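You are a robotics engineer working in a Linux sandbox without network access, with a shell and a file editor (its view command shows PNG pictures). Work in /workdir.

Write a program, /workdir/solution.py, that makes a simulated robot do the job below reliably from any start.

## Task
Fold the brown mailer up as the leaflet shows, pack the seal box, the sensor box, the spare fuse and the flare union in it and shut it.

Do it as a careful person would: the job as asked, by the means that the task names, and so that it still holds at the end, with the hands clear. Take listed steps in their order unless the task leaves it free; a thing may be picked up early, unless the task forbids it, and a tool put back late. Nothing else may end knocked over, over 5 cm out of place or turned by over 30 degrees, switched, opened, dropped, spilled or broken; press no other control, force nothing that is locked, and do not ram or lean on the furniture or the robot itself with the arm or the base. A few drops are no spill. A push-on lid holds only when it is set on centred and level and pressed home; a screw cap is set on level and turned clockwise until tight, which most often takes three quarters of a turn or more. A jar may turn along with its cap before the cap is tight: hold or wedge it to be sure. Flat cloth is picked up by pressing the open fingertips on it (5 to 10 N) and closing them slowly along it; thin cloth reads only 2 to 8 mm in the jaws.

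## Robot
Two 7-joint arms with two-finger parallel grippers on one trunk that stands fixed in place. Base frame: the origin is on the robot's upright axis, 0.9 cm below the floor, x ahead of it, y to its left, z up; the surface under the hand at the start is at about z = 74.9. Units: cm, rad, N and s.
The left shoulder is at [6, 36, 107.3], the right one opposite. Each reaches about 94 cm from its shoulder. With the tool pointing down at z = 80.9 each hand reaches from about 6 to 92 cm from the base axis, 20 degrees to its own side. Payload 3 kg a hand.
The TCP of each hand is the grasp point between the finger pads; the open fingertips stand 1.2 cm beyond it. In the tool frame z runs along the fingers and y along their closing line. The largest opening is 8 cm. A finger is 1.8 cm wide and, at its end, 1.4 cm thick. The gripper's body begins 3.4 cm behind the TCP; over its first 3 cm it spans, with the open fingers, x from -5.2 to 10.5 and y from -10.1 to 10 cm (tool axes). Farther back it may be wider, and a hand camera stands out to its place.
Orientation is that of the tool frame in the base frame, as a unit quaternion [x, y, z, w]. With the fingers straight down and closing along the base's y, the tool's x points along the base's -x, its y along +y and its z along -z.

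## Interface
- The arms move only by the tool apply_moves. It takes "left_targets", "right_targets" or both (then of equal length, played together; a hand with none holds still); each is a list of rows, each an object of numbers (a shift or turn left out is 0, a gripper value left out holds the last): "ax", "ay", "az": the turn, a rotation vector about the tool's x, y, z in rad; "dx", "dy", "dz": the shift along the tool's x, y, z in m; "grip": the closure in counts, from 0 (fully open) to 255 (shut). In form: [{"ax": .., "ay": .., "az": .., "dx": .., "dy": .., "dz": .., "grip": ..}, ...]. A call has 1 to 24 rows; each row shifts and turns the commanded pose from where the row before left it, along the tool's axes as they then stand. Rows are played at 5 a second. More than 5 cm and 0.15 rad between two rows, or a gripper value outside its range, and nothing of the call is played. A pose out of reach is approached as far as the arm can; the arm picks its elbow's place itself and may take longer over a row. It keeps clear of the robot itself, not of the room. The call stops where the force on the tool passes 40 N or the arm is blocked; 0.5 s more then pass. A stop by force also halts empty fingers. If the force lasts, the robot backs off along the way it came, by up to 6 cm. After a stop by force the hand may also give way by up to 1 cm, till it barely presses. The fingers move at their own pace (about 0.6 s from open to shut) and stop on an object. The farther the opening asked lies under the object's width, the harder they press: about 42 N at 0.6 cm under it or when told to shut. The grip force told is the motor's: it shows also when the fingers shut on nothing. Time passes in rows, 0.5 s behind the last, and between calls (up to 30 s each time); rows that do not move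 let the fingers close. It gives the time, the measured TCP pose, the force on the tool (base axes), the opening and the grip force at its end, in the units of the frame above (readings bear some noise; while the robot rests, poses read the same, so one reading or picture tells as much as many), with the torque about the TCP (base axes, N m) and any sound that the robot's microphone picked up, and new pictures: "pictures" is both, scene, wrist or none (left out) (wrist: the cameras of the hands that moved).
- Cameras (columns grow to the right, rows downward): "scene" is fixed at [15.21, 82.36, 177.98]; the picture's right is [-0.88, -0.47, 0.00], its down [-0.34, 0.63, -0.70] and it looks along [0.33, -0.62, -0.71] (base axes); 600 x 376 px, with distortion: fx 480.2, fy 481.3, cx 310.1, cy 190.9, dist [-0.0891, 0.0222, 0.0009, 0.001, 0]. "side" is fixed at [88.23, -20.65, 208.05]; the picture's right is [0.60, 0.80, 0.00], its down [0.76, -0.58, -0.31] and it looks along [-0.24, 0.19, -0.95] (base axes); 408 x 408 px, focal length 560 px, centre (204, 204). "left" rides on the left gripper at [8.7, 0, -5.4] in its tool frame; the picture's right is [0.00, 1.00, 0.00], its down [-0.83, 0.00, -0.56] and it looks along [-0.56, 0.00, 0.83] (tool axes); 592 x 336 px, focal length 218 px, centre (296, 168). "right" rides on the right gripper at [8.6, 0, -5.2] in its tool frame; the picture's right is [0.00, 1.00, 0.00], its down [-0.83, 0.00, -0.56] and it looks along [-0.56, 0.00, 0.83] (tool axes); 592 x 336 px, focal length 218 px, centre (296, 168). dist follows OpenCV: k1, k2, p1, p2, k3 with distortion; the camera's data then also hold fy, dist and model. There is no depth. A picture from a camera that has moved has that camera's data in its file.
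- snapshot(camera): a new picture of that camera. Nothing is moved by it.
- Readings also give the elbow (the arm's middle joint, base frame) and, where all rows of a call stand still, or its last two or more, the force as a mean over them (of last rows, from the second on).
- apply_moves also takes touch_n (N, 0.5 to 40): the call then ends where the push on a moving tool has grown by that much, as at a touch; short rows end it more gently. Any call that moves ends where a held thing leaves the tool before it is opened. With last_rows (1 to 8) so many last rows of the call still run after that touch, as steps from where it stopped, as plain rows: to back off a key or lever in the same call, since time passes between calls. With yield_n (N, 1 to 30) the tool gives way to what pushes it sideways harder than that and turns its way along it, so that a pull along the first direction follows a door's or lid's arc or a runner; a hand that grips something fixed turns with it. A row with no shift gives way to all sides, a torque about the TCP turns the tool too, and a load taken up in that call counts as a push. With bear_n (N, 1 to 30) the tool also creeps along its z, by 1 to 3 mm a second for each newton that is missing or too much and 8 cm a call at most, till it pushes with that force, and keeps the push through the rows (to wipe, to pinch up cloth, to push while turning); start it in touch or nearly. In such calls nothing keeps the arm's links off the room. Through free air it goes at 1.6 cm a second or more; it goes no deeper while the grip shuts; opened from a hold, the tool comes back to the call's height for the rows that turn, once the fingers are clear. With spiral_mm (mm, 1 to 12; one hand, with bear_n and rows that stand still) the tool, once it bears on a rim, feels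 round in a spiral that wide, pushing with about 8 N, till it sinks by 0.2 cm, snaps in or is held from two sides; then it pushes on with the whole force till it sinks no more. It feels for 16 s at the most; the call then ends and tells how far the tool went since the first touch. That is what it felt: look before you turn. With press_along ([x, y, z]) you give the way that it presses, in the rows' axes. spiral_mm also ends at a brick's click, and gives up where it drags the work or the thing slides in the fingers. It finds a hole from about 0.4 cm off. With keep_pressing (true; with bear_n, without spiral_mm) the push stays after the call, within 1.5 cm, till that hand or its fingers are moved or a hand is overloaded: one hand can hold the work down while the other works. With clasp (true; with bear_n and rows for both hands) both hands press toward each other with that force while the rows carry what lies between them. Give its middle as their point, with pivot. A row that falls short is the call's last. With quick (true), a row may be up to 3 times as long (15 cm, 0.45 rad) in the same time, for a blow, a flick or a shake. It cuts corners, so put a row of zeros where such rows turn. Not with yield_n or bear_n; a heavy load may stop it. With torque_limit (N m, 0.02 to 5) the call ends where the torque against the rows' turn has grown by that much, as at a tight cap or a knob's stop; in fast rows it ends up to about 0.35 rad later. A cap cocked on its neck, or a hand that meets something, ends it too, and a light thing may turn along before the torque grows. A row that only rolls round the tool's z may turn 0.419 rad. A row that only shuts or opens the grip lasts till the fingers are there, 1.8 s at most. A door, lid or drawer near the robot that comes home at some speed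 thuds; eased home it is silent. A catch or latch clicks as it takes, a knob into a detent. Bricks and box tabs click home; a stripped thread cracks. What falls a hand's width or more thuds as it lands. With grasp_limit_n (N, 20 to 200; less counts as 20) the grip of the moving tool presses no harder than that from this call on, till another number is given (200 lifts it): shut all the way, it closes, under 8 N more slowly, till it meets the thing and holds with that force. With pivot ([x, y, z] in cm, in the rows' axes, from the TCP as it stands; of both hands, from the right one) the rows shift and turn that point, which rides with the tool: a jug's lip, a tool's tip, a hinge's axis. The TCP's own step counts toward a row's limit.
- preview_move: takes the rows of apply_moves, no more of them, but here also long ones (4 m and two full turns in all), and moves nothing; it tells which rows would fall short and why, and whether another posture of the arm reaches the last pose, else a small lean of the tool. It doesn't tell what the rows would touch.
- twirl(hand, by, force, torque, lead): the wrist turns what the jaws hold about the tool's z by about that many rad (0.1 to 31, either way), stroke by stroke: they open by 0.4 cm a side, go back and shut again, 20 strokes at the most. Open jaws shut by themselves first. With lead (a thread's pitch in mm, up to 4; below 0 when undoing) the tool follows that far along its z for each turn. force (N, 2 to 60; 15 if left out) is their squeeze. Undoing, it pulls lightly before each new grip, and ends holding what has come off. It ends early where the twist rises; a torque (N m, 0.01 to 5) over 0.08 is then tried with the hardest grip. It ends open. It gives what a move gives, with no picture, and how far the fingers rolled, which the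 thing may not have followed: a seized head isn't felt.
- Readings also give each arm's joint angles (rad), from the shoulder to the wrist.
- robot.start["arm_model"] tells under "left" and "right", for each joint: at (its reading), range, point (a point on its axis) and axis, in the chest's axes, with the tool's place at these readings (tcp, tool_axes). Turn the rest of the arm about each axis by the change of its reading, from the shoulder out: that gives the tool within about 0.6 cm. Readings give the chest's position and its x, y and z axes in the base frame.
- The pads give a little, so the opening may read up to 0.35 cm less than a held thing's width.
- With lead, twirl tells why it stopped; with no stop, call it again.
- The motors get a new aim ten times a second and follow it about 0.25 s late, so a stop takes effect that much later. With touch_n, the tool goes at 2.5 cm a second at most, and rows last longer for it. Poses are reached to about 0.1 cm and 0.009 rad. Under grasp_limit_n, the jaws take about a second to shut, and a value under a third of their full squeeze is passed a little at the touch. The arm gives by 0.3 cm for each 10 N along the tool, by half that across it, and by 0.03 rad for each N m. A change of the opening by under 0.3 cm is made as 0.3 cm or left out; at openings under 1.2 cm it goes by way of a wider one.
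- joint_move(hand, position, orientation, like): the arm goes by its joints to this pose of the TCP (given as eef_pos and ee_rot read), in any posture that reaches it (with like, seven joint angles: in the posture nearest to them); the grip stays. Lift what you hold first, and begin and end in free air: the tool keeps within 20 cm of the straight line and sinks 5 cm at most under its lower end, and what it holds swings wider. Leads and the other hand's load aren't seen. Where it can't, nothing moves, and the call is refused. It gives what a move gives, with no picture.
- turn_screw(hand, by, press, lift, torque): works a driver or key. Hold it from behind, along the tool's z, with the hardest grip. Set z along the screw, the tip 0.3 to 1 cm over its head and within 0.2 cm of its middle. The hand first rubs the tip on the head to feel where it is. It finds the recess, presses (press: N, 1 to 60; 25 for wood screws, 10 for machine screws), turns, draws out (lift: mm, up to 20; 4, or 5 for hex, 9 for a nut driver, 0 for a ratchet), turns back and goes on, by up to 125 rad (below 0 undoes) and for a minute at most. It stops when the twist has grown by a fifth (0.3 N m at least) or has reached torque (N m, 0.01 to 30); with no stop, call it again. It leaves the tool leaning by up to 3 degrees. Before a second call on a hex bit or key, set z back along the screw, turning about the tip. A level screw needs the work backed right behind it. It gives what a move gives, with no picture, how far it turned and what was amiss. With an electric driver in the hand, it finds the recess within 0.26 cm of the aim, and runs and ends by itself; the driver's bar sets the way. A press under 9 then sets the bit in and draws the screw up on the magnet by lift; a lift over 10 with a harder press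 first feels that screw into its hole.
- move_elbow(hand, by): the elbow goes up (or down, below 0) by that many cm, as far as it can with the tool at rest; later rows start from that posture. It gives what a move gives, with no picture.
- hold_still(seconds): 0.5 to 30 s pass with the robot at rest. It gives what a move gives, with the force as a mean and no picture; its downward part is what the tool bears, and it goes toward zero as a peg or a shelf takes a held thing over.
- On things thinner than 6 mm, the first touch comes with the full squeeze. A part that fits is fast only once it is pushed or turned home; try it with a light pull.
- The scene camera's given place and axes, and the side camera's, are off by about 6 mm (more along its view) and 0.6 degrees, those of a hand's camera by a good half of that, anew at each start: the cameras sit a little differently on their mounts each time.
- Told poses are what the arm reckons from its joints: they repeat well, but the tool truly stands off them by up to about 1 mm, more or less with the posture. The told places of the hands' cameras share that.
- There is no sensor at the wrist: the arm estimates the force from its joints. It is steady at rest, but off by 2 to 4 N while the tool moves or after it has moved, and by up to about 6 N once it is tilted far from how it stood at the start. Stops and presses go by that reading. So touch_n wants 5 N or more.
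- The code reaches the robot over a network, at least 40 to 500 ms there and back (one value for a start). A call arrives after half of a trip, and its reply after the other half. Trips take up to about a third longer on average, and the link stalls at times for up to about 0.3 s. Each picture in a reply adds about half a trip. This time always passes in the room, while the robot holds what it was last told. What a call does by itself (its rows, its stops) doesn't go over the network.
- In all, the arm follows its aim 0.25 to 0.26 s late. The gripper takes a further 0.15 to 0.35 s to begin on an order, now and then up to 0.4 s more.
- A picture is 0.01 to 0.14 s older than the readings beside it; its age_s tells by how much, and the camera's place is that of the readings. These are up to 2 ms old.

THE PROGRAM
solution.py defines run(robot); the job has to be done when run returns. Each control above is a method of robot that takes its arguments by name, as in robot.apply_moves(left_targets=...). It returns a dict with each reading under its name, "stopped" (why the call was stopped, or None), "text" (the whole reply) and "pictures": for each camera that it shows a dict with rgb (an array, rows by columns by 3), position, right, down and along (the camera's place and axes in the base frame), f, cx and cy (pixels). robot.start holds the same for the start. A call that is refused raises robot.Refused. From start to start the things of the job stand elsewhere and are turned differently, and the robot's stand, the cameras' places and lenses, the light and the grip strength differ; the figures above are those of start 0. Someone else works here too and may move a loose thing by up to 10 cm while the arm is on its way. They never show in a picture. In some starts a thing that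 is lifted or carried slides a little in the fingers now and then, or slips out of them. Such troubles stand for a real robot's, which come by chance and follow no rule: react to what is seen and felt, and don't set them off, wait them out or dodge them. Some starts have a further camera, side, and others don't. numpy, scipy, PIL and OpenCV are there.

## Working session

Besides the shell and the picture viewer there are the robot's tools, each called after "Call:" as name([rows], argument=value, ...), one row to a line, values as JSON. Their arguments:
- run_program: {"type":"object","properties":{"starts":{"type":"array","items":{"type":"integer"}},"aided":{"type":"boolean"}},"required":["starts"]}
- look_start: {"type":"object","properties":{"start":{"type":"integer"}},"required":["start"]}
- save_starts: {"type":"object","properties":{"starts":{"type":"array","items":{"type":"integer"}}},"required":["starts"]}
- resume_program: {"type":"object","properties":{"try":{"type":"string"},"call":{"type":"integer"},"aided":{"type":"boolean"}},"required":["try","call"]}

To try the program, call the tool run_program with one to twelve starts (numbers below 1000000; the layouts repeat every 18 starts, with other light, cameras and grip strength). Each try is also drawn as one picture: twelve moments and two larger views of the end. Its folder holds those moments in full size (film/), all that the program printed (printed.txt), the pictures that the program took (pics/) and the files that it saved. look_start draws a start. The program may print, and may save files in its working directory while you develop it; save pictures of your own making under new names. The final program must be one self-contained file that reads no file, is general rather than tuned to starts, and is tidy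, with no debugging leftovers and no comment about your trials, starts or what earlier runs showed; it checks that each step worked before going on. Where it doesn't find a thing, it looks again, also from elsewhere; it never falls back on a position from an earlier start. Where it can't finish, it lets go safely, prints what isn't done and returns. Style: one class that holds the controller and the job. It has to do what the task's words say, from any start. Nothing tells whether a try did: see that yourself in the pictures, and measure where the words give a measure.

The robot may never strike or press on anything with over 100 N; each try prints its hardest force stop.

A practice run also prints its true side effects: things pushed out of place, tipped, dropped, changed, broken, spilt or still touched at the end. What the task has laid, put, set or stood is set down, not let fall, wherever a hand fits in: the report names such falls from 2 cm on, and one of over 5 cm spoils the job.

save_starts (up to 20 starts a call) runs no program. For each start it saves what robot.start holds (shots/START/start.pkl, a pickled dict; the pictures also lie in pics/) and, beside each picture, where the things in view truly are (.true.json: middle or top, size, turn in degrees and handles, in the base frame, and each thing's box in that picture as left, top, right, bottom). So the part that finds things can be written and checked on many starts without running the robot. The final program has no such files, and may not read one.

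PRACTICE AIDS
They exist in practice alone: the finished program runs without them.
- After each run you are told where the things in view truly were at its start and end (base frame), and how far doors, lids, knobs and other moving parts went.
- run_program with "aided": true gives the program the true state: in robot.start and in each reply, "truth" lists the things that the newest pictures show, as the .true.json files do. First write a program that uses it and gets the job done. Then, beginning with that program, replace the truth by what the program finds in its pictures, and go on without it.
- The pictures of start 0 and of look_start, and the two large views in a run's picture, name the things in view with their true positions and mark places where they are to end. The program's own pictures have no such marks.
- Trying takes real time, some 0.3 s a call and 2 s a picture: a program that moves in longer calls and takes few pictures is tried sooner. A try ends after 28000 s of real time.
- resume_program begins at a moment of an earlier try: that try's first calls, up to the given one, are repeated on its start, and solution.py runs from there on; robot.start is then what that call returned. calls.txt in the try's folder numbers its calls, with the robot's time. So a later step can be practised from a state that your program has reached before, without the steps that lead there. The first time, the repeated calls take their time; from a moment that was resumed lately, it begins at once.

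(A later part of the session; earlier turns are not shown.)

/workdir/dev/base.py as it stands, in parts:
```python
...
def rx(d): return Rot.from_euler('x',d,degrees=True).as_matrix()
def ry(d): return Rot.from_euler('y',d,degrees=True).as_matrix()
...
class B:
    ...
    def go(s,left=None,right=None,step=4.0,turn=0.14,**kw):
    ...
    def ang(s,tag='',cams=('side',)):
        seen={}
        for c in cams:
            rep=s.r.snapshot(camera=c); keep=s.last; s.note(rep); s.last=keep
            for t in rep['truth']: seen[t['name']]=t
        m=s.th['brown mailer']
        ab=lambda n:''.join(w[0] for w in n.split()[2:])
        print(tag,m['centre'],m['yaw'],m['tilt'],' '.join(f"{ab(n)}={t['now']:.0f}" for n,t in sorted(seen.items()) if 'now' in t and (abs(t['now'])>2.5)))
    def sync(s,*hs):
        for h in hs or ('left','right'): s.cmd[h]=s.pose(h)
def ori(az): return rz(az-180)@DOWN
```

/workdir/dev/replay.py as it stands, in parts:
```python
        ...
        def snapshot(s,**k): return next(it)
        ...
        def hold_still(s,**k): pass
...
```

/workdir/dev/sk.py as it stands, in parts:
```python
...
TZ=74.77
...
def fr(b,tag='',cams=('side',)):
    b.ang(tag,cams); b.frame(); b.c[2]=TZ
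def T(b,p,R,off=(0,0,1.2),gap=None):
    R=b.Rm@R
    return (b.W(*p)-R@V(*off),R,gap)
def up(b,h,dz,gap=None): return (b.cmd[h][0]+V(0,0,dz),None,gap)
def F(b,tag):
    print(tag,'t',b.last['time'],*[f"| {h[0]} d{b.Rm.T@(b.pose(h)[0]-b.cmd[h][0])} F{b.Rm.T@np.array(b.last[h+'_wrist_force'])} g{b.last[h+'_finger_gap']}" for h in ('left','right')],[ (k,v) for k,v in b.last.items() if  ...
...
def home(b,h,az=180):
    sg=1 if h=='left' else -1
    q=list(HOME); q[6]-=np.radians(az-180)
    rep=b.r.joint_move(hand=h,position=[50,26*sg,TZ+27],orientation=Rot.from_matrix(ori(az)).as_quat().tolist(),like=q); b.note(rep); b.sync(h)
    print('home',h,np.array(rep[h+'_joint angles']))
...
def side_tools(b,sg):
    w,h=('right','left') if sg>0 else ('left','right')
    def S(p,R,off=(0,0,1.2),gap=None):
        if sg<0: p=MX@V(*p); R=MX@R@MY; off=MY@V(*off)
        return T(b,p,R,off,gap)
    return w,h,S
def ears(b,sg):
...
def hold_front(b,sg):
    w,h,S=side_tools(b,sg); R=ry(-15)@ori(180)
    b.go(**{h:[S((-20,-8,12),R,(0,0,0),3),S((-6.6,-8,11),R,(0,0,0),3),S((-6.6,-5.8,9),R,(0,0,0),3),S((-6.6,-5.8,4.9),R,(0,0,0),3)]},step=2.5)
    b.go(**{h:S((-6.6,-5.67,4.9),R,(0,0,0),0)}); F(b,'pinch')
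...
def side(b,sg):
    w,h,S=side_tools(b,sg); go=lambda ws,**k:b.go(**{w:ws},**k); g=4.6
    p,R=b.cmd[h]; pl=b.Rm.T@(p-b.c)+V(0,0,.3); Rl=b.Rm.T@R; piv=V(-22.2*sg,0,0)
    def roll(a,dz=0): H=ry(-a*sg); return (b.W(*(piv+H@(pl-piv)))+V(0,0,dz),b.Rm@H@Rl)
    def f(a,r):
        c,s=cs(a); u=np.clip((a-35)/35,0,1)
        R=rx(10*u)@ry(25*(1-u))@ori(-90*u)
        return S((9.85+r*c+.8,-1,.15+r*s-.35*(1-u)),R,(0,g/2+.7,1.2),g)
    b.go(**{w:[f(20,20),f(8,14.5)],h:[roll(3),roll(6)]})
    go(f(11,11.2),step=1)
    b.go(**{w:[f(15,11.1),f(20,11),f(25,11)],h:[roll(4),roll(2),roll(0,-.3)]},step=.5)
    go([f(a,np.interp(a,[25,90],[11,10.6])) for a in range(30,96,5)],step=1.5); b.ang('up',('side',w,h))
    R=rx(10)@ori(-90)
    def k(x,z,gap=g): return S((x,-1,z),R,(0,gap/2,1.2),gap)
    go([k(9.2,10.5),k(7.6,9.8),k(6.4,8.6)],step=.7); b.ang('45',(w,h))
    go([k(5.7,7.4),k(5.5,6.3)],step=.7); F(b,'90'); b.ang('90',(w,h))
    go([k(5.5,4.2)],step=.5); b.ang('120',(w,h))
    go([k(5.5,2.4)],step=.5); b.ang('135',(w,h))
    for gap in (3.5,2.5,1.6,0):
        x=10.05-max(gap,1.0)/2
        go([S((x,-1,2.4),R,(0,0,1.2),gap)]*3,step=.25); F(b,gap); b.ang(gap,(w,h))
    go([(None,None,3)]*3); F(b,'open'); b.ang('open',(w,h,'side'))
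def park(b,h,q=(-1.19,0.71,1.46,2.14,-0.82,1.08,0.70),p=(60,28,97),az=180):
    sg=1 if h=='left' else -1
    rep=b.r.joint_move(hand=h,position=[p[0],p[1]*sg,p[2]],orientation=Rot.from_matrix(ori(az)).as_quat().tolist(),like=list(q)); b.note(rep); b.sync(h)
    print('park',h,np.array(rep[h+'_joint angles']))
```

Call:
resume_program(try="024_start3", call=141, aided=true)

```text
start 3: the program ran to its end; ended at 289 s after 28 calls; force stops 0; side effects: kit mailer front is still touched; kit mailer right inner is still touched; picture: runs/026_start3/film.png
truly, at the start (base frame, cm): brown mailer middle [54.8, 4.7, 74.9], turned -79.0 degrees; seal box middle [71.0, 32.1, 75.7], turned 94.0 degrees; brown mailer inside top [55.2, 4.8, 75.1], turned -79.0 degrees; sensor box middle [61.3, 31.8, 75.7], turned 139.0 degrees; spare fuse middle [48.9, -26.6, 76.0], turned 58.0 degrees; flare union middle [68.4, -32.4, 75.7], turned 119.0 degrees; brown mailer left wall top middle [51.8, 20.5, 74.9], turned to 0.0 degrees (shut 90.0, open 0.0); brown mailer right inner wall middle [58.3, -14.2, 74.9], turned to 0.0 degrees (shut 90.0, open 0.0); brown mailer left inner wall middle [51.2, 23.7, 74.9], turned to 0.0 degrees (shut 90.0, open 0.0); brown mailer left outer wall middle [52.4, 17.3, 74.9], turned to -0.0 degrees (shut 90.0, open 0.0); brown mailer right wall top middle [57.7, -11.1, 74.9], turned to 0.0 degrees (shut 90.0, open 0.0); brown mailer left front ear middle [44.2, 15.0, 74.9], turned to -0.0 degrees (shut 90.0, open 0.0); brown mailer right outer wall middle [57.1, -7.8, 74.9], turned to -0.0 degrees (shut 90.0, open 0.0); brown mailer right front ear middle [48.7, -8.6, 74.9], turned to -0.0 degrees (shut 90.0, open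 0.0); brown mailer left back ear middle [60.9, 18.1, 74.9], turned to 0.0 degrees (shut 90.0, open 0.0); brown mailer right back ear middle [65.3, -5.5, 74.9], turned to 0.0 degrees (shut 90.0, open 0.0)
truly, at the end (base frame, cm): brown mailer middle [57.0, 2.2, 74.9], turned -90.0 degrees; seal box middle [71.0, 32.1, 75.7], turned 94.0 degrees; brown mailer inside top [57.4, 2.2, 75.1], turned -90.0 degrees; sensor box middle [61.3, 31.8, 75.7], turned 139.0 degrees; spare fuse middle [48.8, -26.9, 76.0], turned 59.0 degrees; flare union middle [68.4, -32.4, 75.7], turned 119.0 degrees; brown mailer right outer wall middle [57.1, -7.8, 77.9], turned to 87.7 degrees (shut 90.0, open 0.0); brown mailer right inner wall middle [57.1, -5.8, 78.5], turned to 80.1 degrees (shut 90.0, open 0.0); brown mailer right front ear middle [53.9, -7.4, 77.8], turned to 89.3 degrees (shut 90.0, open 0.0); brown mailer right wall top middle [57.1, -7.6, 80.9], turned to 72.2 degrees (shut 90.0, open 0.0); brown mailer left front ear middle [49.9, 13.7, 77.7], turned to -35.0 degrees (shut 90.0, open 0.0); brown mailer front wall middle [51.4, 2.1, 77.9], turned to 89.8 degrees (shut 90.0, open 0.0); brown mailer left outer wall middle [57.0, 15.0, 75.0], turned to 0.7 degrees (shut 90.0, open 0.0); brown mailer right lid wing middle [62.6, -8.7, 86.4], turned to 0.0 degrees (shut 90.0, open 0.0); brown mailer back wall middle [62.7, 2.2, 77.9], turned to 90.0 degrees (shut 90.0, open 0.0); brown mailer left wall top middle [57.0, 18.2, 75.0], turned to 1.3 degrees (shut 90.0, open 0.0)
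truly, parts that move: brown mailer left wall top turns from 90 (shut) to 0 (open) degrees: 0 at the start, 0 to 1.3 on the way, 1.3 at the end; brown mailer right inner wall turns from 90 (shut) to 0 (open) degrees: 0 at the start, 0 to 110.4 on the way, 80.1 at the end; brown mailer left inner wall turns from 90 (shut) to 0 (open) degrees: 0 at the start, 0 to 0 on the way, 0 at the end; brown mailer left outer wall turns from 90 (shut) to 0 (open) degrees: -0 at the start, -0 to 0.8 on the way, 0.7 at the end; brown mailer right wall top turns from 90 (shut) to 0 (open) degrees: 0 at the start, 0 to 99 on the way, 72.2 at the end; brown mailer left front ear turns from 90 (shut) to 0 (open) degrees: -0 at the start, -35 to -0 on the way, -35 at the end; brown mailer right outer wall turns from 90 (shut) to 0 (open) degrees: -0 at the start, -0 to 90.4 on the way, 87.7 at the end; brown mailer right front ear turns from 90 (shut) to 0 (open) degrees: -0 at the start, -0 to 90.6 on the way, 89.3 at the end
begin [57.0, 2.1, 74.9] -90.0 0 bw=90 fw=90 lfe=-35 rfe=90 riw=59 row=90 rwt=99
2.07 24.3
sq [57.1, 2.1, 74.9] -90.0 0 bw=90 fw=90 lfe=-35 rfe=90 riw=72 row=90 rwt=90
2.81
op [57.0, 2.1, 74.9] -90.0 0 bw=90 fw=90 lfe=-35 rfe=89 riw=67 row=89 rwt=89
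1.91 26.3
sq [57.1, 2.1, 74.9] -90.0 0 bw=90 fw=90 lfe=-35 rfe=90 riw=77 row=90 rwt=86
2.62
op [57.1, 2.1, 74.9] -90.0 0 bw=90 fw=90 lfe=-35 rfe=89 riw=71 row=88 rwt=87
1.81 25.7
sq [57.1, 2.2, 74.9] -90.0 0 bw=90 fw=90 lfe=-35 rfe=90 riw=83 row=90 rwt=82
2.53
op [57.1, 2.1, 74.9] -90.0 0 bw=90 fw=90 lfe=-35 rfe=89 riw=76 row=88 rwt=83
1.66 25.7
sq [57.1, 2.2, 74.9] -90.0 0 bw=90 fw=90 lfe=-35 rfe=91 riw=90 row=90 rwt=78
2.37
op [57.1, 2.1, 74.9] -90.0 0 bw=90 fw=90 lfe=-35 rfe=89 riw=85 row=88 rwt=77
0.93 26.1
sq [57.1, 2.3, 74.9] -90.0 0 bw=90 fw=90 lfe=-35 rfe=90 riw=109 row=90 rwt=71
1.66
op [57.1, 2.2, 74.9] -90.0 0 bw=90 fw=90 lfe=-35 rfe=90 riw=109 row=90 rwt=70
0.93 25.5
sq [57.1, 2.4, 74.9] -90.0 0 bw=90 fw=90 lfe=-35 rfe=90 riw=110 row=90 rwt=70
1.69
op [57.0, 2.2, 74.9] -90.0 0 bw=90 fw=90 lfe=-35 rfe=90 riw=94 row=90 rwt=75
open t 288.3 | l d[-0.03 -0.03  0.  ] F[-3.  -0.5  6.6] g0.29 | r d[0.32 0.05 0.05] F[-1.9 -0.4 -0.1] g4.0 []
open [57.0, 2.2, 74.9] -90.0 0 bw=90 fw=90 lfe=-35 rfe=89 riw=80 row=88 rwt=72
```

```bash
cd /workdir
cat > dev/e10.py <<'EOF'
def job(b):
    for i in range(8):
        b.go(right=[(None,None,0)]*6); print(b.last['right_finger_gap'],b.last['right_grip_force'])
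        if b.last['right_finger_gap']<1.1: break
        b.go(right=[(None,None,b.last['right_finger_gap']+.7)])
    b.ang('sq',('right',))
    b.go(right=[(None,None,1.3)]); F(b,'loose');  b.ang('sq',('right',))
    for i in range(6):
        b.go(right=up(b,'right',-.25)); F(b,b.cmd['right'][0][2]-TZ); b.ang('dn',('right',))
        if b.last['right_wrist_force'][2]>26: break
    b.go(right=up(b,'right',1.5)); b.ang('up',('right',))
    b.go(right=[(None,None,4)]); F(b,'open'); b.ang('open',('right','left'))
    b.go(right=up(b,'right',8)); b.r.hold_still(seconds=5); b.ang('up',('right','side'))
EOF
cat dev/base.py dev/sk.py dev/e10.py > solution.py
```

```text
(no output)
```

Call:
resume_program(try="024_start3", call=141, aided=true)

```text
start 3: the program ran to its end; ended at 294 s after 32 calls; force stops 0; side effects: kit mailer front is still touched; picture: runs/027_start3/film.png
truly, at the start (base frame, cm): brown mailer middle [54.8, 4.7, 74.9], turned -79.0 degrees; seal box middle [71.0, 32.1, 75.7], turned 94.0 degrees; brown mailer inside top [55.2, 4.8, 75.1], turned -79.0 degrees; sensor box middle [61.3, 31.8, 75.7], turned 139.0 degrees; spare fuse middle [48.9, -26.6, 76.0], turned 58.0 degrees; flare union middle [68.4, -32.4, 75.7], turned 119.0 degrees; brown mailer left wall top middle [51.8, 20.5, 74.9], turned to 0.0 degrees (shut 90.0, open 0.0); brown mailer right inner wall middle [58.3, -14.2, 74.9], turned to 0.0 degrees (shut 90.0, open 0.0); brown mailer left inner wall middle [51.2, 23.7, 74.9], turned to 0.0 degrees (shut 90.0, open 0.0); brown mailer left outer wall middle [52.4, 17.3, 74.9], turned to -0.0 degrees (shut 90.0, open 0.0); brown mailer right wall top middle [57.7, -11.1, 74.9], turned to 0.0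 degrees (shut 90.0, open 0.0); brown mailer left front ear middle [44.2, 15.0, 74.9], turned to -0.0 degrees (shut 90.0, open 0.0); brown mailer right outer wall middle [57.1, -7.8, 74.9], turned to -0.0 degrees (shut 90.0, open 0.0); brown mailer right front ear middle [48.7, -8.6, 74.9], turned to -0.0 degrees (shut 90.0, open 0.0); brown mailer left back ear middle [60.9, 18.1, 74.9], turned to 0.0 degrees (shut 90.0, open 0.0); brown mailer right back ear middle [65.3, -5.5, 74.9], turned to 0.0 degrees (shut 90.0, open 0.0)
truly, at the end (base frame, cm): brown mailer middle [57.0, 2.1, 74.9], turned -90.0 degrees; seal box middle [71.0, 32.1, 75.7], turned 94.0 degrees; brown mailer inside top [57.4, 2.1, 75.1], turned -90.0 degrees; sensor box middle [61.3, 31.8, 75.7], turned 139.0 degrees; spare fuse middle [48.8, -26.9, 76.0], turned 59.0 degrees; flare union middle [68.4, -32.4, 75.7], turned 119.0 degrees; brown mailer left front ear middle [49.9, 13.6, 77.7], turned to -35.0 degrees (shut 90.0, open 0.0); brown mailer right inner wall middle [57.0, -8.3, 80.8], turned to 62.0 degrees (shut 90.0, open 0.0); brown mailer front wall middle [51.3, 2.1, 77.9], turned to 90.0 degrees (shut 90.0, open 0.0); brown mailer right lid wing middle [62.6, -8.8, 86.4], turned to 0.0 degrees (shut 90.0, open 0.0); brown mailer right wall top middle [56.9, -11.3, 79.9], turned to 55.3 degrees (shut 90.0, open 0.0); brown mailer right front ear middle [53.8, -7.5, 77.8], turned to 88.8 degrees (shut 90.0, open 0.0); brown mailer left outer wall middle [57.0, 14.9, 75.0], turned to 0.7 degrees (shut 90.0, open 0.0); brown mailer right outer wall middle [57.0, -9.6, 77.3], turned to 51.9 degrees (shut 90.0, open 0.0); brown mailer lid middle [62.6, 2.0, 86.3], turned to 1.0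 degrees (shut 90.0, open 0.0); brown mailer left wall top middle [57.0, 18.1, 75.0], turned to 1.2 degrees (shut 90.0, open 0.0)
truly, parts that move: brown mailer left wall top turns from 90 (shut) to 0 (open) degrees: 0 at the start, 0 to 1.3 on the way, 1.2 at the end; brown mailer right inner wall turns from 90 (shut) to 0 (open) degrees: 0 at the start, 0 to 109.5 on the way, 62 at the end; brown mailer left inner wall turns from 90 (shut) to 0 (open) degrees: 0 at the start, 0 to 0 on the way, 0 at the end; brown mailer left outer wall turns from 90 (shut) to 0 (open) degrees: -0 at the start, -0 to 0.8 on the way, 0.7 at the end; brown mailer right wall top turns from 90 (shut) to 0 (open) degrees: 0 at the start, 0 to 99 on the way, 55.3 at the end; brown mailer left front ear turns from 90 (shut) to 0 (open) degrees: -0 at the start, -35 to -0 on the way, -35 at the end; brown mailer right outer wall turns from 90 (shut) to 0 (open) degrees: -0 at the start, -0 to 90.4 on the way, 51.9 at the end; brown mailer right front ear turns from 90 (shut) to 0 (open) degrees: -0 at the start, -0 to 90.7 on the way, 88.8 at the end
begin [57.0, 2.1, 74.9] -90.0 0 bw=90 fw=90 lfe=-35 rfe=90 riw=59 row=90 rwt=99
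2.07 24.3
1.91 26.5
1.63 26.1
0.93 26.6
sq [57.1, 2.3, 74.9] -90.0 0 bw=90 fw=90 lfe=-35 rfe=90 riw=110 row=90 rwt=71
loose t 275.5 | l d[-0.11  0.02  0.  ] F[-4.   0.2  4.4] g0.29 | r d[0.47 0.14 0.15] F[ 1.5 -0.4  0.9] g1.4 []
sq [57.1, 2.2, 74.9] -90.0 0 bw=90 fw=90 lfe=-35 rfe=90 riw=109 row=90 rwt=70
3.430000000000007 t 276.7 | l d[-0.16  0.    0.  ] F[-4.9 -1.1  5.6] g0.29 | r d[0.34 0.16 0.08] F[3.4 2.1 1.3] g1.43 []
dn [57.1, 2.3, 74.9] -90.0 0 bw=90 fw=90 lfe=-35 rfe=90 riw=109 row=90 rwt=69
3.180000000000007 t 278.0 | l d[-0.16  0.01  0.  ] F[-6.  -1.6  7.6] g0.29 | r d[0.34 0.06 0.1 ] F[3.8 0.8 2.6] g1.43 []
dn [57.1, 2.3, 74.9] -90.0 0 bw=90 fw=90 lfe=-35 rfe=90 riw=109 row=90 rwt=69
2.930000000000007 t 279.2 | l d[-0.16  0.    0.  ] F[-5.8 -0.6  5.4] g0.29 | r d[0.33 0.07 0.34] F[ 5.6 -2.6 10.2] g1.45 []
dn [57.1, 2.3, 74.9] -90.0 0 bw=90 fw=90 lfe=-35 rfe=90 riw=109 row=90 rwt=69
2.680000000000007 t 280.5 | l d[-0.16  0.    0.  ] F[-5.2 -0.1  4.1] g0.29 | r d[0.32 0.07 0.59] F[ 6.7 -3.8 15.1] g1.45 []
dn [57.1, 2.3, 74.9] -90.0 0 bw=90 fw=90 lfe=-35 rfe=90 riw=108 row=90 rwt=69
2.430000000000007 t 281.7 | l d[-0.16  0.   -0.01] F[-5.2 -0.4  5.4] g0.29 | r d[0.31 0.07 0.83] F[ 8.8 -5.2 22.5] g1.47 []
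dn [57.1, 2.3, 74.9] -90.0 0 bw=90 fw=90 lfe=-35 rfe=90 riw=108 row=90 rwt=69
2.180000000000007 t 283.0 | l d[-0.16 -0.01 -0.01] F[-6.  -0.4  5.2] g0.29 | r d[0.3  0.07 1.08] F[10.1 -6.  27.5] g1.48 []
dn [57.1, 2.3, 74.9] -90.0 0 bw=90 fw=90 lfe=-35 rfe=90 riw=108 row=90 rwt=70
up [57.1, 2.3, 75.1] -89.0 2 bw=90 fw=91 lfe=-35 rfe=90 riw=108 row=90 rwt=69
open t 285.9 | l d[-0.03  0.01 -0.01] F[-3.7 -0.3  7.8] g0.29 | r d[ 0.07  0.03 -0.04] F[-0.6 -0.4 -1.1] g4.04 []
open [57.1, 2.2, 74.9] -90.0 0 bw=90 fw=90 lfe=-35 rfe=89 riw=83 row=88 rwt=68
up [57.0, 2.1, 74.9] -90.0 0 fw=90 lfe=-35 rfe=89 riw=62 row=52 rwt=55
```

```bash
cd /workdir && cat > dev/e10.py <<'EOF'
def job(b):
    R=rx(10)@ori(-90)
    def A(tag):
        rep=b.r.snapshot(camera='right'); d={t['name']:t.get('now') for t in rep['truth']}
        print(tag,b.last['right_finger_gap'],b.last['right_wrist_force'],round(b.last['right_eef_pos'][2]-TZ,2),[d.get('brown mailer right '+n) for n in ('outer wall','wall top','inner wall')])
    b.go(right=[T(b,(9.3,-1,2.4),R,gap=2.8)])
    for i in range(8):
        b.go(right=[(None,None,0)]*6); A('sq')
        if b.last['right_finger_gap']<1.1: break
        b.go(right=[(None,None,b.last['right_finger_gap']+.7)])
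    b.go(right=[T(b,(9.5,-1,2.4),R,gap=1.3)]*2); A('loose')
    b.go(right=[T(b,(9.5,-1,1.35),R,gap=1.3)],step=.3); A('press')
    for i in range(3):
        b.go(right=[(None,None,0)]*4); A('sq')
        b.go(right=[(None,None,1.25)]*4); A('op')
    b.go(right=up(b,'right',1.5)); b.ang('up',('right',))
    b.go(right=[(None,None,4)]); F(b,'open'); b.ang('open',('right','left'))
    b.go(right=up(b,'right',8)); b.r.hold_still(seconds=5); b.ang('up',('right','side'))
EOF
cat dev/base.py dev/sk.py dev/e10.py > solution.py
```

```text
(no output)
```

Call:
resume_program(try="024_start3", call=141, aided=true)

```text
start 3: the program ran to its end; ended at 295 s after 32 calls; force stops 0; side effects: kit mailer front is still touched; picture: runs/028_start3/film.png
truly, at the start (base frame, cm): brown mailer middle [54.8, 4.7, 74.9], turned -79.0 degrees; seal box middle [71.0, 32.1, 75.7], turned 94.0 degrees; brown mailer inside top [55.2, 4.8, 75.1], turned -79.0 degrees; sensor box middle [61.3, 31.8, 75.7], turned 139.0 degrees; spare fuse middle [48.9, -26.6, 76.0], turned 58.0 degrees; flare union middle [68.4, -32.4, 75.7], turned 119.0 degrees; brown mailer left wall top middle [51.8, 20.5, 74.9], turned to 0.0 degrees (shut 90.0, open 0.0); brown mailer right inner wall middle [58.3, -14.2, 74.9], turned to 0.0 degrees (shut 90.0, open 0.0); brown mailer left inner wall middle [51.2, 23.7, 74.9], turned to 0.0 degrees (shut 90.0, open 0.0); brown mailer left outer wall middle [52.4, 17.3, 74.9], turned to -0.0 degrees (shut 90.0, open 0.0); brown mailer right wall top middle [57.7, -11.1, 74.9], turned to 0.0 degrees (shut 90.0, open 0.0); brown mailer left front ear middle [44.2, 15.0, 74.9], turned to -0.0 degrees (shut 90.0, open 0.0);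 brown mailer right outer wall middle [57.1, -7.8, 74.9], turned to -0.0 degrees (shut 90.0, open 0.0); brown mailer right front ear middle [48.7, -8.6, 74.9], turned to -0.0 degrees (shut 90.0, open 0.0); brown mailer left back ear middle [60.9, 18.1, 74.9], turned to 0.0 degrees (shut 90.0, open 0.0); brown mailer right back ear middle [65.3, -5.5, 74.9], turned to 0.0 degrees (shut 90.0, open 0.0)
truly, at the end (base frame, cm): brown mailer middle [57.0, 2.1, 74.9], turned -90.0 degrees; seal box middle [71.0, 32.1, 75.7], turned 94.0 degrees; brown mailer inside top [57.4, 2.1, 75.1], turned -90.0 degrees; sensor box middle [61.3, 31.8, 75.7], turned 139.0 degrees; spare fuse middle [48.8, -26.9, 76.0], turned 59.0 degrees; flare union middle [68.4, -32.4, 75.7], turned 119.0 degrees; brown mailer left front ear middle [49.9, 13.6, 77.7], turned to -35.0 degrees (shut 90.0, open 0.0); brown mailer right wall top middle [57.0, -7.4, 80.9], turned to 79.2 degrees (shut 90.0, open 0.0); brown mailer front wall middle [51.3, 2.1, 77.9], turned to 89.8 degrees (shut 90.0, open 0.0); brown mailer right lid wing middle [62.6, -8.8, 86.4], turned to 0.0 degrees (shut 90.0, open 0.0); brown mailer right inner wall middle [57.0, -7.0, 78.1], turned to 100.0 degrees (shut 90.0, open 0.0); brown mailer right outer wall middle [57.0, -7.8, 77.9], turned to 89.6 degrees (shut 90.0, open 0.0); brown mailer right front ear middle [53.9, -7.4, 77.8], turned to 89.5 degrees (shut 90.0, open 0.0); brown mailer left outer wall middle [57.0, 14.9, 75.0], turned to 0.8 degrees (shut 90.0, open 0.0); brown mailer right back ear middle [60.2, -7.4, 77.8], turned to 89.5 degrees (shut 90.0, open 0.0); brown mailer lid middle [62.6, 2.1, 86.3], turned to 1.1 degrees (shut 90.0, open 0.0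)
truly, parts that move: brown mailer left wall top turns from 90 (shut) to 0 (open) degrees: 0 at the start, 0 to 1.3 on the way, 1.3 at the end; brown mailer right inner wall turns from 90 (shut) to 0 (open) degrees: 0 at the start, 0 to 110.2 on the way, 100 at the end; brown mailer left inner wall turns from 90 (shut) to 0 (open) degrees: 0 at the start, 0 to 0 on the way, 0 at the end; brown mailer left outer wall turns from 90 (shut) to 0 (open) degrees: -0 at the start, -0 to 0.8 on the way, 0.8 at the end; brown mailer right wall top turns from 90 (shut) to 0 (open) degrees: 0 at the start, 0 to 99 on the way, 79.2 at the end; brown mailer left front ear turns from 90 (shut) to 0 (open) degrees: -0 at the start, -35 to -0 on the way, -35 at the end; brown mailer right outer wall turns from 90 (shut) to 0 (open) degrees: -0 at the start, -0 to 90.4 on the way, 89.6 at the end; brown mailer right front ear turns from 90 (shut) to 0 (open) degrees: -0 at the start, -0 to 90 on the way, 89.5 at the end
begin [57.0, 2.1, 74.9] -90.0 0 bw=90 fw=90 lfe=-35 rfe=90 riw=59 row=90 rwt=99
sq 1.73 [-0.7, 2.0, 2.6] 3.68 [90.4, 76.0, 92.4]
sq 0.92 [-1.2, -3.0, 0.8] 3.57 [90.0, 69.9, 110.2]
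loose 1.32 [-0.1, 0.9, -0.7] 3.59 [89.9, 69.5, 109.2]
press 1.32 [-3.5, -4.0, 16.9] 3.24 [90.4, 69.1, 109.5]
sq 0.97 [-3.6, -4.2, 19.7] 3.25 [90.4, 68.7, 110.1]
op 1.22 [-0.7, 0.7, -0.3] 3.25 [89.7, 76.4, 102.7]
sq 0.94 [0.1, -0.8, -0.1] 3.24 [89.8, 77.9, 102.4]
op 1.23 [-1.3, 1.3, -0.8] 3.24 [89.6, 78.1, 101.0]
sq 0.94 [-0.5, -1.0, -1.2] 3.25 [89.9, 79.3, 101.0]
op 1.24 [-0.8, 1.5, -1.3] 3.22 [89.6, 79.2, 100.0]
up [57.0, 2.1, 74.9] -90.0 0 bw=90 fw=90 lfe=-35 rfe=90 riw=100 row=90 rwt=79
open t 287.2 | l d[ 0.02 -0.03 -0.01] F[ 0.2 -1.4  6.9] g0.29 | r d[ 0.05 -0.01 -0.04] F[-1.1 -0.5 -1.2] g4.04 []
open [57.0, 2.1, 74.9] -90.0 0 bw=90 fw=90 lfe=-35 rbe=90 rfe=90 riw=100 row=90 rwt=79
up [57.0, 2.1, 74.9] -90.0 0 fw=90 lfe=-35 rbe=90 rfe=90 riw=100 row=90 rwt=79
```

```bash
cd /workdir
python - <<'EOF'
s=open('/workdir/dev/sk.py').read()
a=s.index("    for gap in (3.5,2.5,1.6,0):"); e=s.index("def park(")
s=s[:a]+'''    lock(b,sg)
def lock(b,sg):
    w,h,S=side_tools(b,sg); go=lambda ws,**k:b.go(**{w:ws},**k); R=rx(10)@ori(-90)
    def A(tag):
        rep=b.r.snapshot(camera=w); d={t['name']:t.get('now') for t in rep['truth']}
        print(tag,b.last[w+'_finger_gap'],b.last[w+'_wrist_force'],round(b.last[w+'_eef_pos'][2]-TZ,2),[d.get('brown mailer '+w+' '+n) for n in ('outer wall','wall top','inner wall')])
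    go([S((8.4,-1,2.4),R,gap=3.4)]*2+[S((9.3,-1,2.4),R,gap=2.8)]*2,step=.3)
    for i in range(8):
        go([(None,None,0)]*6); A('sq')
        if b.last[w+'_finger_gap']<1.1: break
        go([(None,None,b.last[w+'_finger_gap']+.7)]); b.sync(w)
    go([(None,None,1.3)]); b.sync(w)
    go([S((9.5,-1,2.4),R),S((9.5,-1,1.35),R)],step=.3); A('press')
    go([(None,None,0)]*4); A('sq')
    go([(None,None,1.25)]*4); A('op'); b.sync(w)
    go([S((9.5,-1,1.0),R)],step=.3); A('press')
    go([S((9.5,-1,0.7),R)],step=.3); A('press')
    go([S((9.5,-1,2.4),R)],step=.5); A('up')
    go([(None,None,4)]); b.sync(w); go([S((9.5,-1,10),R),S((20,-3,14),R)]); fr(b,'locked',('side',w))
'''+s[e:]
open('/workdir/dev/sk.py','w').write(s)
EOF
cat > dev/e10.py <<'EOF'
def job(b):
    lock(b,1); home(b,'right')
    b.go(left=(None,None,3)); b.sync('left'); R=ry(-15)@ori(180)
    b.go(left=[T(b,(-6.6,-5.8,9),R,(0,0,0)),T(b,(-6.6,-8,11),R,(0,0,0)),T(b,(-20,-8,12),R,(0,0,0))]); park(b,'left'); fr(b,'free')
    hold_front(b,-1)
    ears(b,-1); side(b,-1)
EOF
cat dev/base.py dev/sk.py dev/e10.py > solution.py
```

```text
(no output)
```

Call:
resume_program(try="024_start3", call=135, aided=true)

```text
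start 3: the program ran to its end; ended at 274 s after 15 calls; force stops 1, the hardest at 49 N; side effects: kit mailer front is still touched; kit mailer right side is still touched; kit mailer right inner is still touched; kit mailer right roll is still touched; picture: runs/029_start3/film.png
truly, at the start (base frame, cm): brown mailer middle [54.8, 4.7, 74.9], turned -79.0 degrees; seal box middle [71.0, 32.1, 75.7], turned 94.0 degrees; brown mailer inside top [55.2, 4.8, 75.1], turned -79.0 degrees; sensor box middle [61.3, 31.8, 75.7], turned 139.0 degrees; spare fuse middle [48.9, -26.6, 76.0], turned 58.0 degrees; flare union middle [68.4, -32.4, 75.7], turned 119.0 degrees; brown mailer left wall top middle [51.8, 20.5, 74.9], turned to 0.0 degrees (shut 90.0, open 0.0); brown mailer right inner wall middle [58.3, -14.2, 74.9], turned to 0.0 degrees (shut 90.0, open 0.0); brown mailer left inner wall middle [51.2, 23.7, 74.9], turned to 0.0 degrees (shut 90.0, open 0.0); brown mailer left outer wall middle [52.4, 17.3, 74.9], turned to -0.0 degrees (shut 90.0, open 0.0); brown mailer right wall top middle [57.7, -11.1, 74.9], turned to 0.0 degrees (shut 90.0, open 0.0); brown mailer left front ear middle [44.2, 15.0, 74.9], turned to -0.0 degrees (shut 90.0, open 0.0); brown mailer right outer wall middle [57.1, -7.8, 74.9], turned to -0.0 degrees (shut 90.0, open 0.0); brown mailer right front ear middle [48.7, -8.6, 74.9], turned to -0.0 degrees (shut 90.0, open 0.0); brown mailer left back ear middle [60.9, 18.1, 74.9], turned to 0.0 degrees (shut 90.0, open 0.0); brown mailer right back ear middle [65.3, -5.5, 74.9], turned to 0.0 degrees (shut 90.0, open 0.0)
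truly, at the end (base frame, cm): brown mailer middle [57.1, 2.3, 74.9], turned -90.0 degrees; seal box middle [71.0, 32.1, 75.7], turned 94.0 degrees; brown mailer inside top [57.5, 2.3, 75.1], turned -90.0 degrees; sensor box middle [61.3, 31.8, 75.7], turned 139.0 degrees; spare fuse middle [48.8, -26.9, 76.0], turned 59.0 degrees; flare union middle [68.4, -32.4, 75.7], turned 119.0 degrees; brown mailer right inner wall middle [57.1, -6.6, 78.2], turned to 103.4 degrees (shut 90.0, open 0.0); brown mailer right outer wall middle [57.1, -7.6, 77.9], turned to 89.5 degrees (shut 90.0, open 0.0); brown mailer right front ear middle [53.9, -7.2, 77.8], turned to 89.5 degrees (shut 90.0, open 0.0); brown mailer right wall top middle [57.1, -7.2, 80.9], turned to 70.9 degrees (shut 90.0, open 0.0); brown mailer left front ear middle [49.9, 13.8, 77.7], turned to -35.0 degrees (shut 90.0, open 0.0); brown mailer front wall middle [51.4, 2.3, 77.9], turned to 89.9 degrees (shut 90.0, open 0.0); brown mailer left outer wall middle [57.0, 15.1, 75.0], turned to 0.7 degrees (shut 90.0, open 0.0); brown mailer right lid wing middle [62.6, -8.5, 86.4], turned to 0.0 degrees (shut 90.0, open 0.0); brown mailer back wall middle [62.7, 2.3, 77.9], turned to 90.1 degrees (shut 90.0, open 0.0); brown mailer left wall top middle [57.0, 18.4, 75.0], turned to 1.3 degrees (shut 90.0, open 0.0)
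truly, parts that move: brown mailer left wall top turns from 90 (shut) to 0 (open) degrees: 0 at the start, -0.2 to 1.3 on the way, 1.3 at the end; brown mailer right inner wall turns from 90 (shut) to 0 (open) degrees: 0 at the start, 0 to 110.7 on the way, 103.4 at the end; brown mailer left inner wall turns from 90 (shut) to 0 (open) degrees: 0 at the start, 0 to 0.2 on the way, 0.2 at the end; brown mailer left outer wall turns from 90 (shut) to 0 (open) degrees: -0 at the start, -0 to 3.1 on the way, 0.7 at the end; brown mailer right wall top turns from 90 (shut) to 0 (open) degrees: 0 at the start, 0 to 99.4 on the way, 70.9 at the end; brown mailer left front ear turns from 90 (shut) to 0 (open) degrees: -0 at the start, -35 to -0 on the way, -35 at the end; brown mailer right outer wall turns from 90 (shut) to 0 (open) degrees: -0 at the start, -0 to 90.4 on the way, 89.5 at the end; brown mailer right front ear turns from 90 (shut) to 0 (open) degrees: -0 at the start, -34.8 to 152.4 on the way, 89.5 at the end
begin [57.1, 2.2, 74.9] -90.0 0 bw=90 fw=90 lfe=-35 rbe=90 rfe=90 riw=37 row=90 rwt=99
sq 1.74 [-0.4, 0.0, 2.0] 3.64 [90.4, 76.2, 92.0]
sq 0.92 [-0.2, -2.3, 0.0] 3.69 [90.1, 69.3, 110.7]
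press 1.44 [-1.8, -6.7, 22.7] 3.24 [90.4, 70.3, 103.1]
sq 1.35 [-1.3, -8.2, 23.4] 3.24 [90.3, 70.1, 103.6]
op 1.4 [-1.4, -6.3, 21.9] 3.23 [90.4, 70.0, 103.8]
   >> 274.3 ['stops so far: 1, the hardest at 49 N']
STOP stopped in row 4 (right hand): the force on the tool passed its limit at 49 N (the readings are from after the stop); the commanded pose is now the measured one
```

```bash
cd /workdir && python - <<'EOF'
s=open('/workdir/dev/sk.py').read()
a=s.index("    for i in range(8):\n        go([(None,None,0)]*6)"); e=s.index("    go([(None,None,4)]); b.sync(w); go([S((9.5,-1,10)")
s=s[:a]+'''    for k in range(3):
        for i in range(8):
            go([(None,None,0)]*6); A('sq')
            if b.last[w+'_finger_gap']<1.1: break
            go([(None,None,b.last[w+'_finger_gap']+.7)]); b.sync(w)
        go([(None,None,1.22)]); b.sync(w); A('loose')
        go([S((9.95,-1,2.4),R)],step=.2); A('out')
        go([S((9.95,-1,1.6),R)],step=.2); A('press')
        go([S((9.95,-1,1.3),R)],step=.2); A('press')
        go([S((9.6,-1,1.3),R)],step=.2); A('in')
        z=b.last[w+'_eef_pos'][2]-TZ
        go([S((9.5,-1,2.4),R)],step=.5); A('up')
        if z<3.13: break
'''+s[e:]
open('/workdir/dev/sk.py','w').write(s)
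EOF
cat dev/base.py dev/sk.py dev/e10.py > solution.py
```

```text
(no output)
```

Call:
resume_program(try="024_start3", call=135, aided=true)

```text
start 3: the program ran to its end; ended at 320 s after 57 calls; force stops 1, the hardest at 40 N; side effects: none; picture: runs/030_start3/film.png
truly, at the start (base frame, cm): brown mailer middle [54.8, 4.7, 74.9], turned -79.0 degrees; seal box middle [71.0, 32.1, 75.7], turned 94.0 degrees; brown mailer inside top [55.2, 4.8, 75.1], turned -79.0 degrees; sensor box middle [61.3, 31.8, 75.7], turned 139.0 degrees; spare fuse middle [48.9, -26.6, 76.0], turned 58.0 degrees; flare union middle [68.4, -32.4, 75.7], turned 119.0 degrees; brown mailer left wall top middle [51.8, 20.5, 74.9], turned to 0.0 degrees (shut 90.0, open 0.0); brown mailer right inner wall middle [58.3, -14.2, 74.9], turned to 0.0 degrees (shut 90.0, open 0.0); brown mailer left inner wall middle [51.2, 23.7, 74.9], turned to 0.0 degrees (shut 90.0, open 0.0); brown mailer left outer wall middle [52.4, 17.3, 74.9], turned to -0.0 degrees (shut 90.0, open 0.0); brown mailer right wall top middle [57.7, -11.1, 74.9], turned to 0.0 degrees (shut 90.0, open 0.0); brown mailer left front ear middle [44.2, 15.0, 74.9], turned to -0.0 degrees (shut 90.0, open 0.0); brown mailer right outer wall middle [57.1, -7.8, 74.9], turned to -0.0 degrees (shut 90.0, open 0.0); brown mailer right front ear middle [48.7, -8.6, 74.9], turned to -0.0 degrees (shut 90.0, open 0.0); brown mailer left back ear middle [60.9, 18.1, 74.9], turned to 0.0 degrees (shut 90.0, open 0.0); brown mailer right back ear middle [65.3, -5.5, 74.9], turned to 0.0 degrees (shut 90.0, open 0.0)
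truly, at the end (base frame, cm): brown mailer middle [56.9, 2.0, 74.9], turned -90.0 degrees; seal box middle [71.0, 32.1, 75.7], turned 94.0 degrees; brown mailer inside top [57.3, 2.0, 75.1], turned -90.0 degrees; sensor box middle [61.3, 31.8, 75.7], turned 139.0 degrees; spare fuse middle [48.8, -26.9, 76.0], turned 59.0 degrees; flare union middle [68.4, -32.4, 75.7], turned 119.0 degrees; brown mailer right front ear middle [53.8, -7.5, 77.8], turned to 88.9 degrees (shut 90.0, open 0.0); brown mailer right inner wall middle [56.9, -8.9, 80.9], turned to 65.3 degrees (shut 90.0, open 0.0); brown mailer front wall middle [51.3, 2.0, 77.9], turned to 89.9 degrees (shut 90.0, open 0.0); brown mailer right outer wall middle [56.9, -9.8, 77.1], turned to 48.1 degrees (shut 90.0, open 0.0); brown mailer right wall top middle [56.9, -11.7, 79.7], turned to 49.1 degrees (shut 90.0, open 0.0); brown mailer right lid wing middle [62.5, -8.9, 86.4], turned to 0.0 degrees (shut 90.0, open 0.0); brown mailer back wall middle [62.6, 2.0, 77.9], turned to 89.6 degrees (shut 90.0, open 0.0); brown mailer lid middle [62.6, 2.0, 86.3], turned to 1.0 degrees (shut 90.0, open 0.0); brown mailer left front ear middle [49.8, 13.5, 77.7], turned to -35.0 degrees (shut 90.0, open 0.0); brown mailer left lid wing middle [62.6, 12.9, 86.4], turned to 0.2 degrees (shut 90.0, open 0.0)
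truly, parts that move: brown mailer left wall top turns from 90 (shut) to 0 (open) degrees: 0 at the start, 0 to 1.3 on the way, 1.2 at the end; brown mailer right inner wall turns from 90 (shut) to 0 (open) degrees: 0 at the start, 0 to 110.8 on the way, 65.3 at the end; brown mailer left inner wall turns from 90 (shut) to 0 (open) degrees: 0 at the start, 0 to 1 on the way, 1 at the end; brown mailer left outer wall turns from 90 (shut) to 0 (open) degrees: -0 at the start, -0 to 0.9 on the way, 0.7 at the end; brown mailer right wall top turns from 90 (shut) to 0 (open) degrees: 0 at the start, 0 to 99.3 on the way, 49.1 at the end; brown mailer left front ear turns from 90 (shut) to 0 (open) degrees: -0 at the start, -35 to -0 on the way, -35 at the end; brown mailer right outer wall turns from 90 (shut) to 0 (open) degrees: -0 at the start, -0 to 90.4 on the way, 48.1 at the end; brown mailer right front ear turns from 90 (shut) to 0 (open) degrees: -0 at the start, -0 to 90.1 on the way, 88.9 at the end
begin [57.1, 2.2, 74.9] -90.0 0 bw=90 fw=90 lfe=-35 rfe=90 riw=37 row=90 rwt=99
sq 1.81 [-0.4, 1.8, 2.6] 3.65 [90.4, 78.9, 87.7]
sq 0.92 [1.0, -2.3, -1.2] 3.52 [90.3, 69.3, 110.8]
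loose 1.33 [1.3, -0.3, -0.2] 3.55 [90.3, 69.7, 104.5]
out 1.3 [0.2, 6.1, -0.9] 3.55 [89.5, 70.8, 103.6]
press 1.33 [-1.1, 4.1, 9.5] 3.24 [89.5, 70.9, 103.6]
press 1.33 [-3.0, 2.2, 18.5] 3.24 [89.5, 70.9, 103.6]
in 1.35 [-4.1, -4.7, 19.8] 3.25 [89.9, 70.3, 104.1]
up 1.32 [0.8, 0.2, -3.1] 3.45 [89.5, 70.5, 104.2]
sq 0.92 [1.3, -2.6, -2.1] 3.47 [90.0, 69.2, 110.8]
loose 1.36 [0.3, 1.5, -0.5] 3.57 [89.4, 71.5, 102.2]
out 1.35 [-0.4, 6.8, -0.8] 3.63 [89.4, 71.4, 102.4]
press 1.38 [-0.9, 5.2, 9.4] 3.26 [89.4, 71.5, 102.4]
press 1.38 [-3.1, 3.0, 17.9] 3.25 [89.4, 71.5, 102.4]
in 1.38 [-4.4, -2.7, 19.5] 3.25 [89.6, 71.3, 102.6]
up 1.36 [-0.3, 0.8, -3.4] 3.48 [89.5, 71.1, 103.0]
sq 0.92 [0.4, -1.4, -3.7] 3.49 [90.0, 69.5, 110.6]
loose 1.35 [-0.1, 0.7, -1.2] 3.6 [89.6, 71.1, 102.8]
out 1.33 [-0.4, 6.7, -1.2] 3.61 [89.5, 71.2, 102.9]
press 1.36 [-2.1, 4.0, 9.9] 3.27 [89.5, 71.2, 102.9]
press 1.36 [-3.2, 2.7, 17.2] 3.27 [89.5, 71.3, 102.9]
in 1.36 [-4.3, -2.8, 18.6] 3.26 [89.8, 70.9, 103.3]
up 1.35 [0.8, -0.1, -1.4] 3.45 [89.6, 70.7, 103.6]
locked [57.0, 2.0, 74.9] -90.0 0 bw=90 fw=90 lbe=-26 lfe=-35 riw=64 rwt=54
home right [ 0.18 -0.22  0.04  2.46  0.02  0.9   0.21]
park left [-1.19  0.66  1.44  2.15 -0.77  1.05  0.67]
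free [56.9, 2.0, 74.9] -90.0 0 lbe=-26 lfe=-35 rwt=54
   >> 319.9 ['stops so far: 1, the hardest at 40 N']
STOP stopped in row 22 (right hand): the force on the tool passed its limit at 40 N (the readings are from after the stop); the commanded pose is now the measured one
```

```bash
cd /workdir && python - <<'EOF'
s=open('/workdir/dev/sk.py').read()
a=s.index("    for k in range(3):\n        for i in range(8):"); e=s.index("    go([(None,None,4)]); b.sync(w); go([S((9.5,-1,10)")
s=s[:a]+'''    for k in range(3):
        for i in range(8):
            go([S((9.4,-1,2.0),R)]+[(None,None,0)]*6); A('sq')
            if b.last[w+'_finger_gap']<1.1: break
            go([(None,None,b.last[w+'_finger_gap']+.7)]); b.sync(w)
        go([up(b,w,-1.0)]+[(None,None)]*5,step=.2); A('press')
        go([(None,None,1.25)]*3); b.sync(w); A('loose')
        go([S((9.5,-1,1.4),R)],step=.2); A('press')
        go([S((9.5,-1,1.0),R)],step=.2); A('press')
        z=b.last[w+'_eef_pos'][2]-TZ
        go([S((9.5,-1,2.4),R)],step=.5); A('up')
        if z<3.13: break
    else: raise SystemError
'''+s[e:]
open('/workdir/dev/sk.py','w').write(s)
EOF
cat dev/base.py dev/sk.py dev/e10.py > solution.py
```

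```text
(no output)
```

Call:
resume_program(try="024_start3", call=135, aided=true)

```text
start 3: the program ran to its end; ended at 274 s after 12 calls; force stops 1, the hardest at 44 N; side effects: kit mailer front is still touched; kit mailer right side is still touched; kit mailer right roll is still touched; picture: runs/031_start3/film.png
truly, at the start (base frame, cm): brown mailer middle [54.8, 4.7, 74.9], turned -79.0 degrees; seal box middle [71.0, 32.1, 75.7], turned 94.0 degrees; brown mailer inside top [55.2, 4.8, 75.1], turned -79.0 degrees; sensor box middle [61.3, 31.8, 75.7], turned 139.0 degrees; spare fuse middle [48.9, -26.6, 76.0], turned 58.0 degrees; flare union middle [68.4, -32.4, 75.7], turned 119.0 degrees; brown mailer left wall top middle [51.8, 20.5, 74.9], turned to 0.0 degrees (shut 90.0, open 0.0); brown mailer right inner wall middle [58.3, -14.2, 74.9], turned to 0.0 degrees (shut 90.0, open 0.0); brown mailer left inner wall middle [51.2, 23.7, 74.9], turned to 0.0 degrees (shut 90.0, open 0.0); brown mailer left outer wall middle [52.4, 17.3, 74.9], turned to -0.0 degrees (shut 90.0, open 0.0); brown mailer right wall top middle [57.7, -11.1, 74.9], turned to 0.0 degrees (shut 90.0, open 0.0); brown mailer left front ear middle [44.2, 15.0, 74.9], turned to -0.0 degrees (shut 90.0, open 0.0); brown mailer right outer wall middle [57.1, -7.8, 74.9], turned to -0.0 degrees (shut 90.0, open 0.0); brown mailer right front ear middle [48.7, -8.6, 74.9], turned to -0.0 degrees (shut 90.0, open 0.0); brown mailer left back ear middle [60.9, 18.1, 74.9], turned to 0.0 degrees (shut 90.0, open 0.0); brown mailer right back ear middle [65.3, -5.5, 74.9], turned to 0.0 degrees (shut 90.0, open 0.0)
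truly, at the end (base frame, cm): brown mailer middle [57.1, 2.3, 74.9], turned -90.0 degrees; seal box middle [71.0, 32.1, 75.7], turned 94.0 degrees; brown mailer inside top [57.5, 2.3, 75.1], turned -90.0 degrees; sensor box middle [61.3, 31.8, 75.7], turned 139.0 degrees; spare fuse middle [48.8, -26.9, 76.0], turned 59.0 degrees; flare union middle [68.4, -32.4, 75.7], turned 119.0 degrees; brown mailer right inner wall middle [57.1, -6.9, 77.9], turned to 87.9 degrees (shut 90.0, open 0.0); brown mailer right outer wall middle [57.1, -7.6, 77.9], turned to 89.7 degrees (shut 90.0, open 0.0); brown mailer right front ear middle [54.0, -7.3, 77.8], turned to 89.7 degrees (shut 90.0, open 0.0); brown mailer right wall top middle [57.1, -7.2, 80.8], turned to 91.4 degrees (shut 90.0, open 0.0); brown mailer left front ear middle [50.0, 13.8, 77.7], turned to -35.0 degrees (shut 90.0, open 0.0); brown mailer front wall middle [51.4, 2.2, 77.9], turned to 89.9 degrees (shut 90.0, open 0.0); brown mailer left outer wall middle [57.0, 15.1, 75.0], turned to 0.7 degrees (shut 90.0, open 0.0); brown mailer right lid wing middle [62.6, -8.6, 86.4], turned to 0.0 degrees (shut 90.0, open 0.0); brown mailer back wall middle [62.7, 2.3, 77.9], turned to 90.1 degrees (shut 90.0, open 0.0); brown mailer left wall top middle [57.0, 18.3, 75.0], turned to 1.3 degrees (shut 90.0, open 0.0)
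truly, parts that move: brown mailer left wall top turns from 90 (shut) to 0 (open) degrees: 0 at the start, 0 to 1.3 on the way, 1.3 at the end; brown mailer right inner wall turns from 90 (shut) to 0 (open) degrees: 0 at the start, 0 to 109.7 on the way, 87.9 at the end; brown mailer left inner wall turns from 90 (shut) to 0 (open) degrees: 0 at the start, 0 to 0 on the way, 0 at the end; brown mailer left outer wall turns from 90 (shut) to 0 (open) degrees: -0 at the start, -0 to 0.9 on the way, 0.7 at the end; brown mailer right wall top turns from 90 (shut) to 0 (open) degrees: 0 at the start, 0 to 99.3 on the way, 91.4 at the end; brown mailer left front ear turns from 90 (shut) to 0 (open) degrees: -0 at the start, -35 to -0 on the way, -35 at the end; brown mailer right outer wall turns from 90 (shut) to 0 (open) degrees: -0 at the start, -0 to 90.4 on the way, 89.7 at the end; brown mailer right front ear turns from 90 (shut) to 0 (open) degrees: -0 at the start, -0 to 90.1 on the way, 89.7 at the end
begin [57.1, 2.2, 74.9] -90.0 0 bw=90 fw=90 lfe=-35 rfe=90 riw=37 row=90 rwt=99
sq 1.93 [-1.6, 3.4, 5.5] 3.4 [90.1, 83.7, 81.0]
sq 0.92 [-2.1, -5.0, 12.2] 3.28 [90.4, 70.4, 109.7]
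   >> 269.1 ['heard: click, click']
press 0.94 [-5.2, -8.3, 32.9] 3.15 [90.4, 81.8, 98.6]
loose 1.24 [-0.3, 1.2, -0.3] 3.15 [89.6, 82.5, 96.8]
   >> 273.7 ['stops so far: 1, the hardest at 44 N']
STOP stopped in row 4 (right hand): the force on the tool passed its limit at 44 N (the readings are from after the stop); the commanded pose is now the measured one
```

```bash
cd /workdir
python - <<'EOF'
s=open('/workdir/dev/sk.py').read()
a=s.index("    for k in range(3):\n        for i in range(8):"); e=s.index("def park(")
s=s[:a]+'''    for i in range(8):
        go([S((9.4,-1,2.15),R)]+[(None,None,0)]*6); A('sq')
        if b.last[w+'_finger_gap']<1.1: break
        go([(None,None,b.last[w+'_finger_gap']+.7)])
    go([S((9.45,-1,1.6),R)]+[(None,None)]*3,step=.2); A('press')
    go([S((9.45,-1,1.2),R)]+[(None,None)]*3,step=.2); A('press')
    go([(None,None,1.25)]*3); A('loose')
    go([S((9.5,-1,1.25),R)]+[(None,None)]*10,step=.2); A('press')
    go([S((9.5,-1,2.4),R)],step=.5); A('up')
    go([(None,None,4)]); go([S((9.5,-1,10),R),S((20,-3,14),R)]); fr(b,'locked',('side',w))
    if b.th['brown mailer '+w+' wall top']['now']<75: raise SystemError
'''+s[e:]
open('/workdir/dev/sk.py','w').write(s)
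EOF
sed -i "s/ b.sync('left');//" dev/e10.py
cat dev/base.py dev/sk.py dev/e10.py > solution.py
```

```text
(no output)
```

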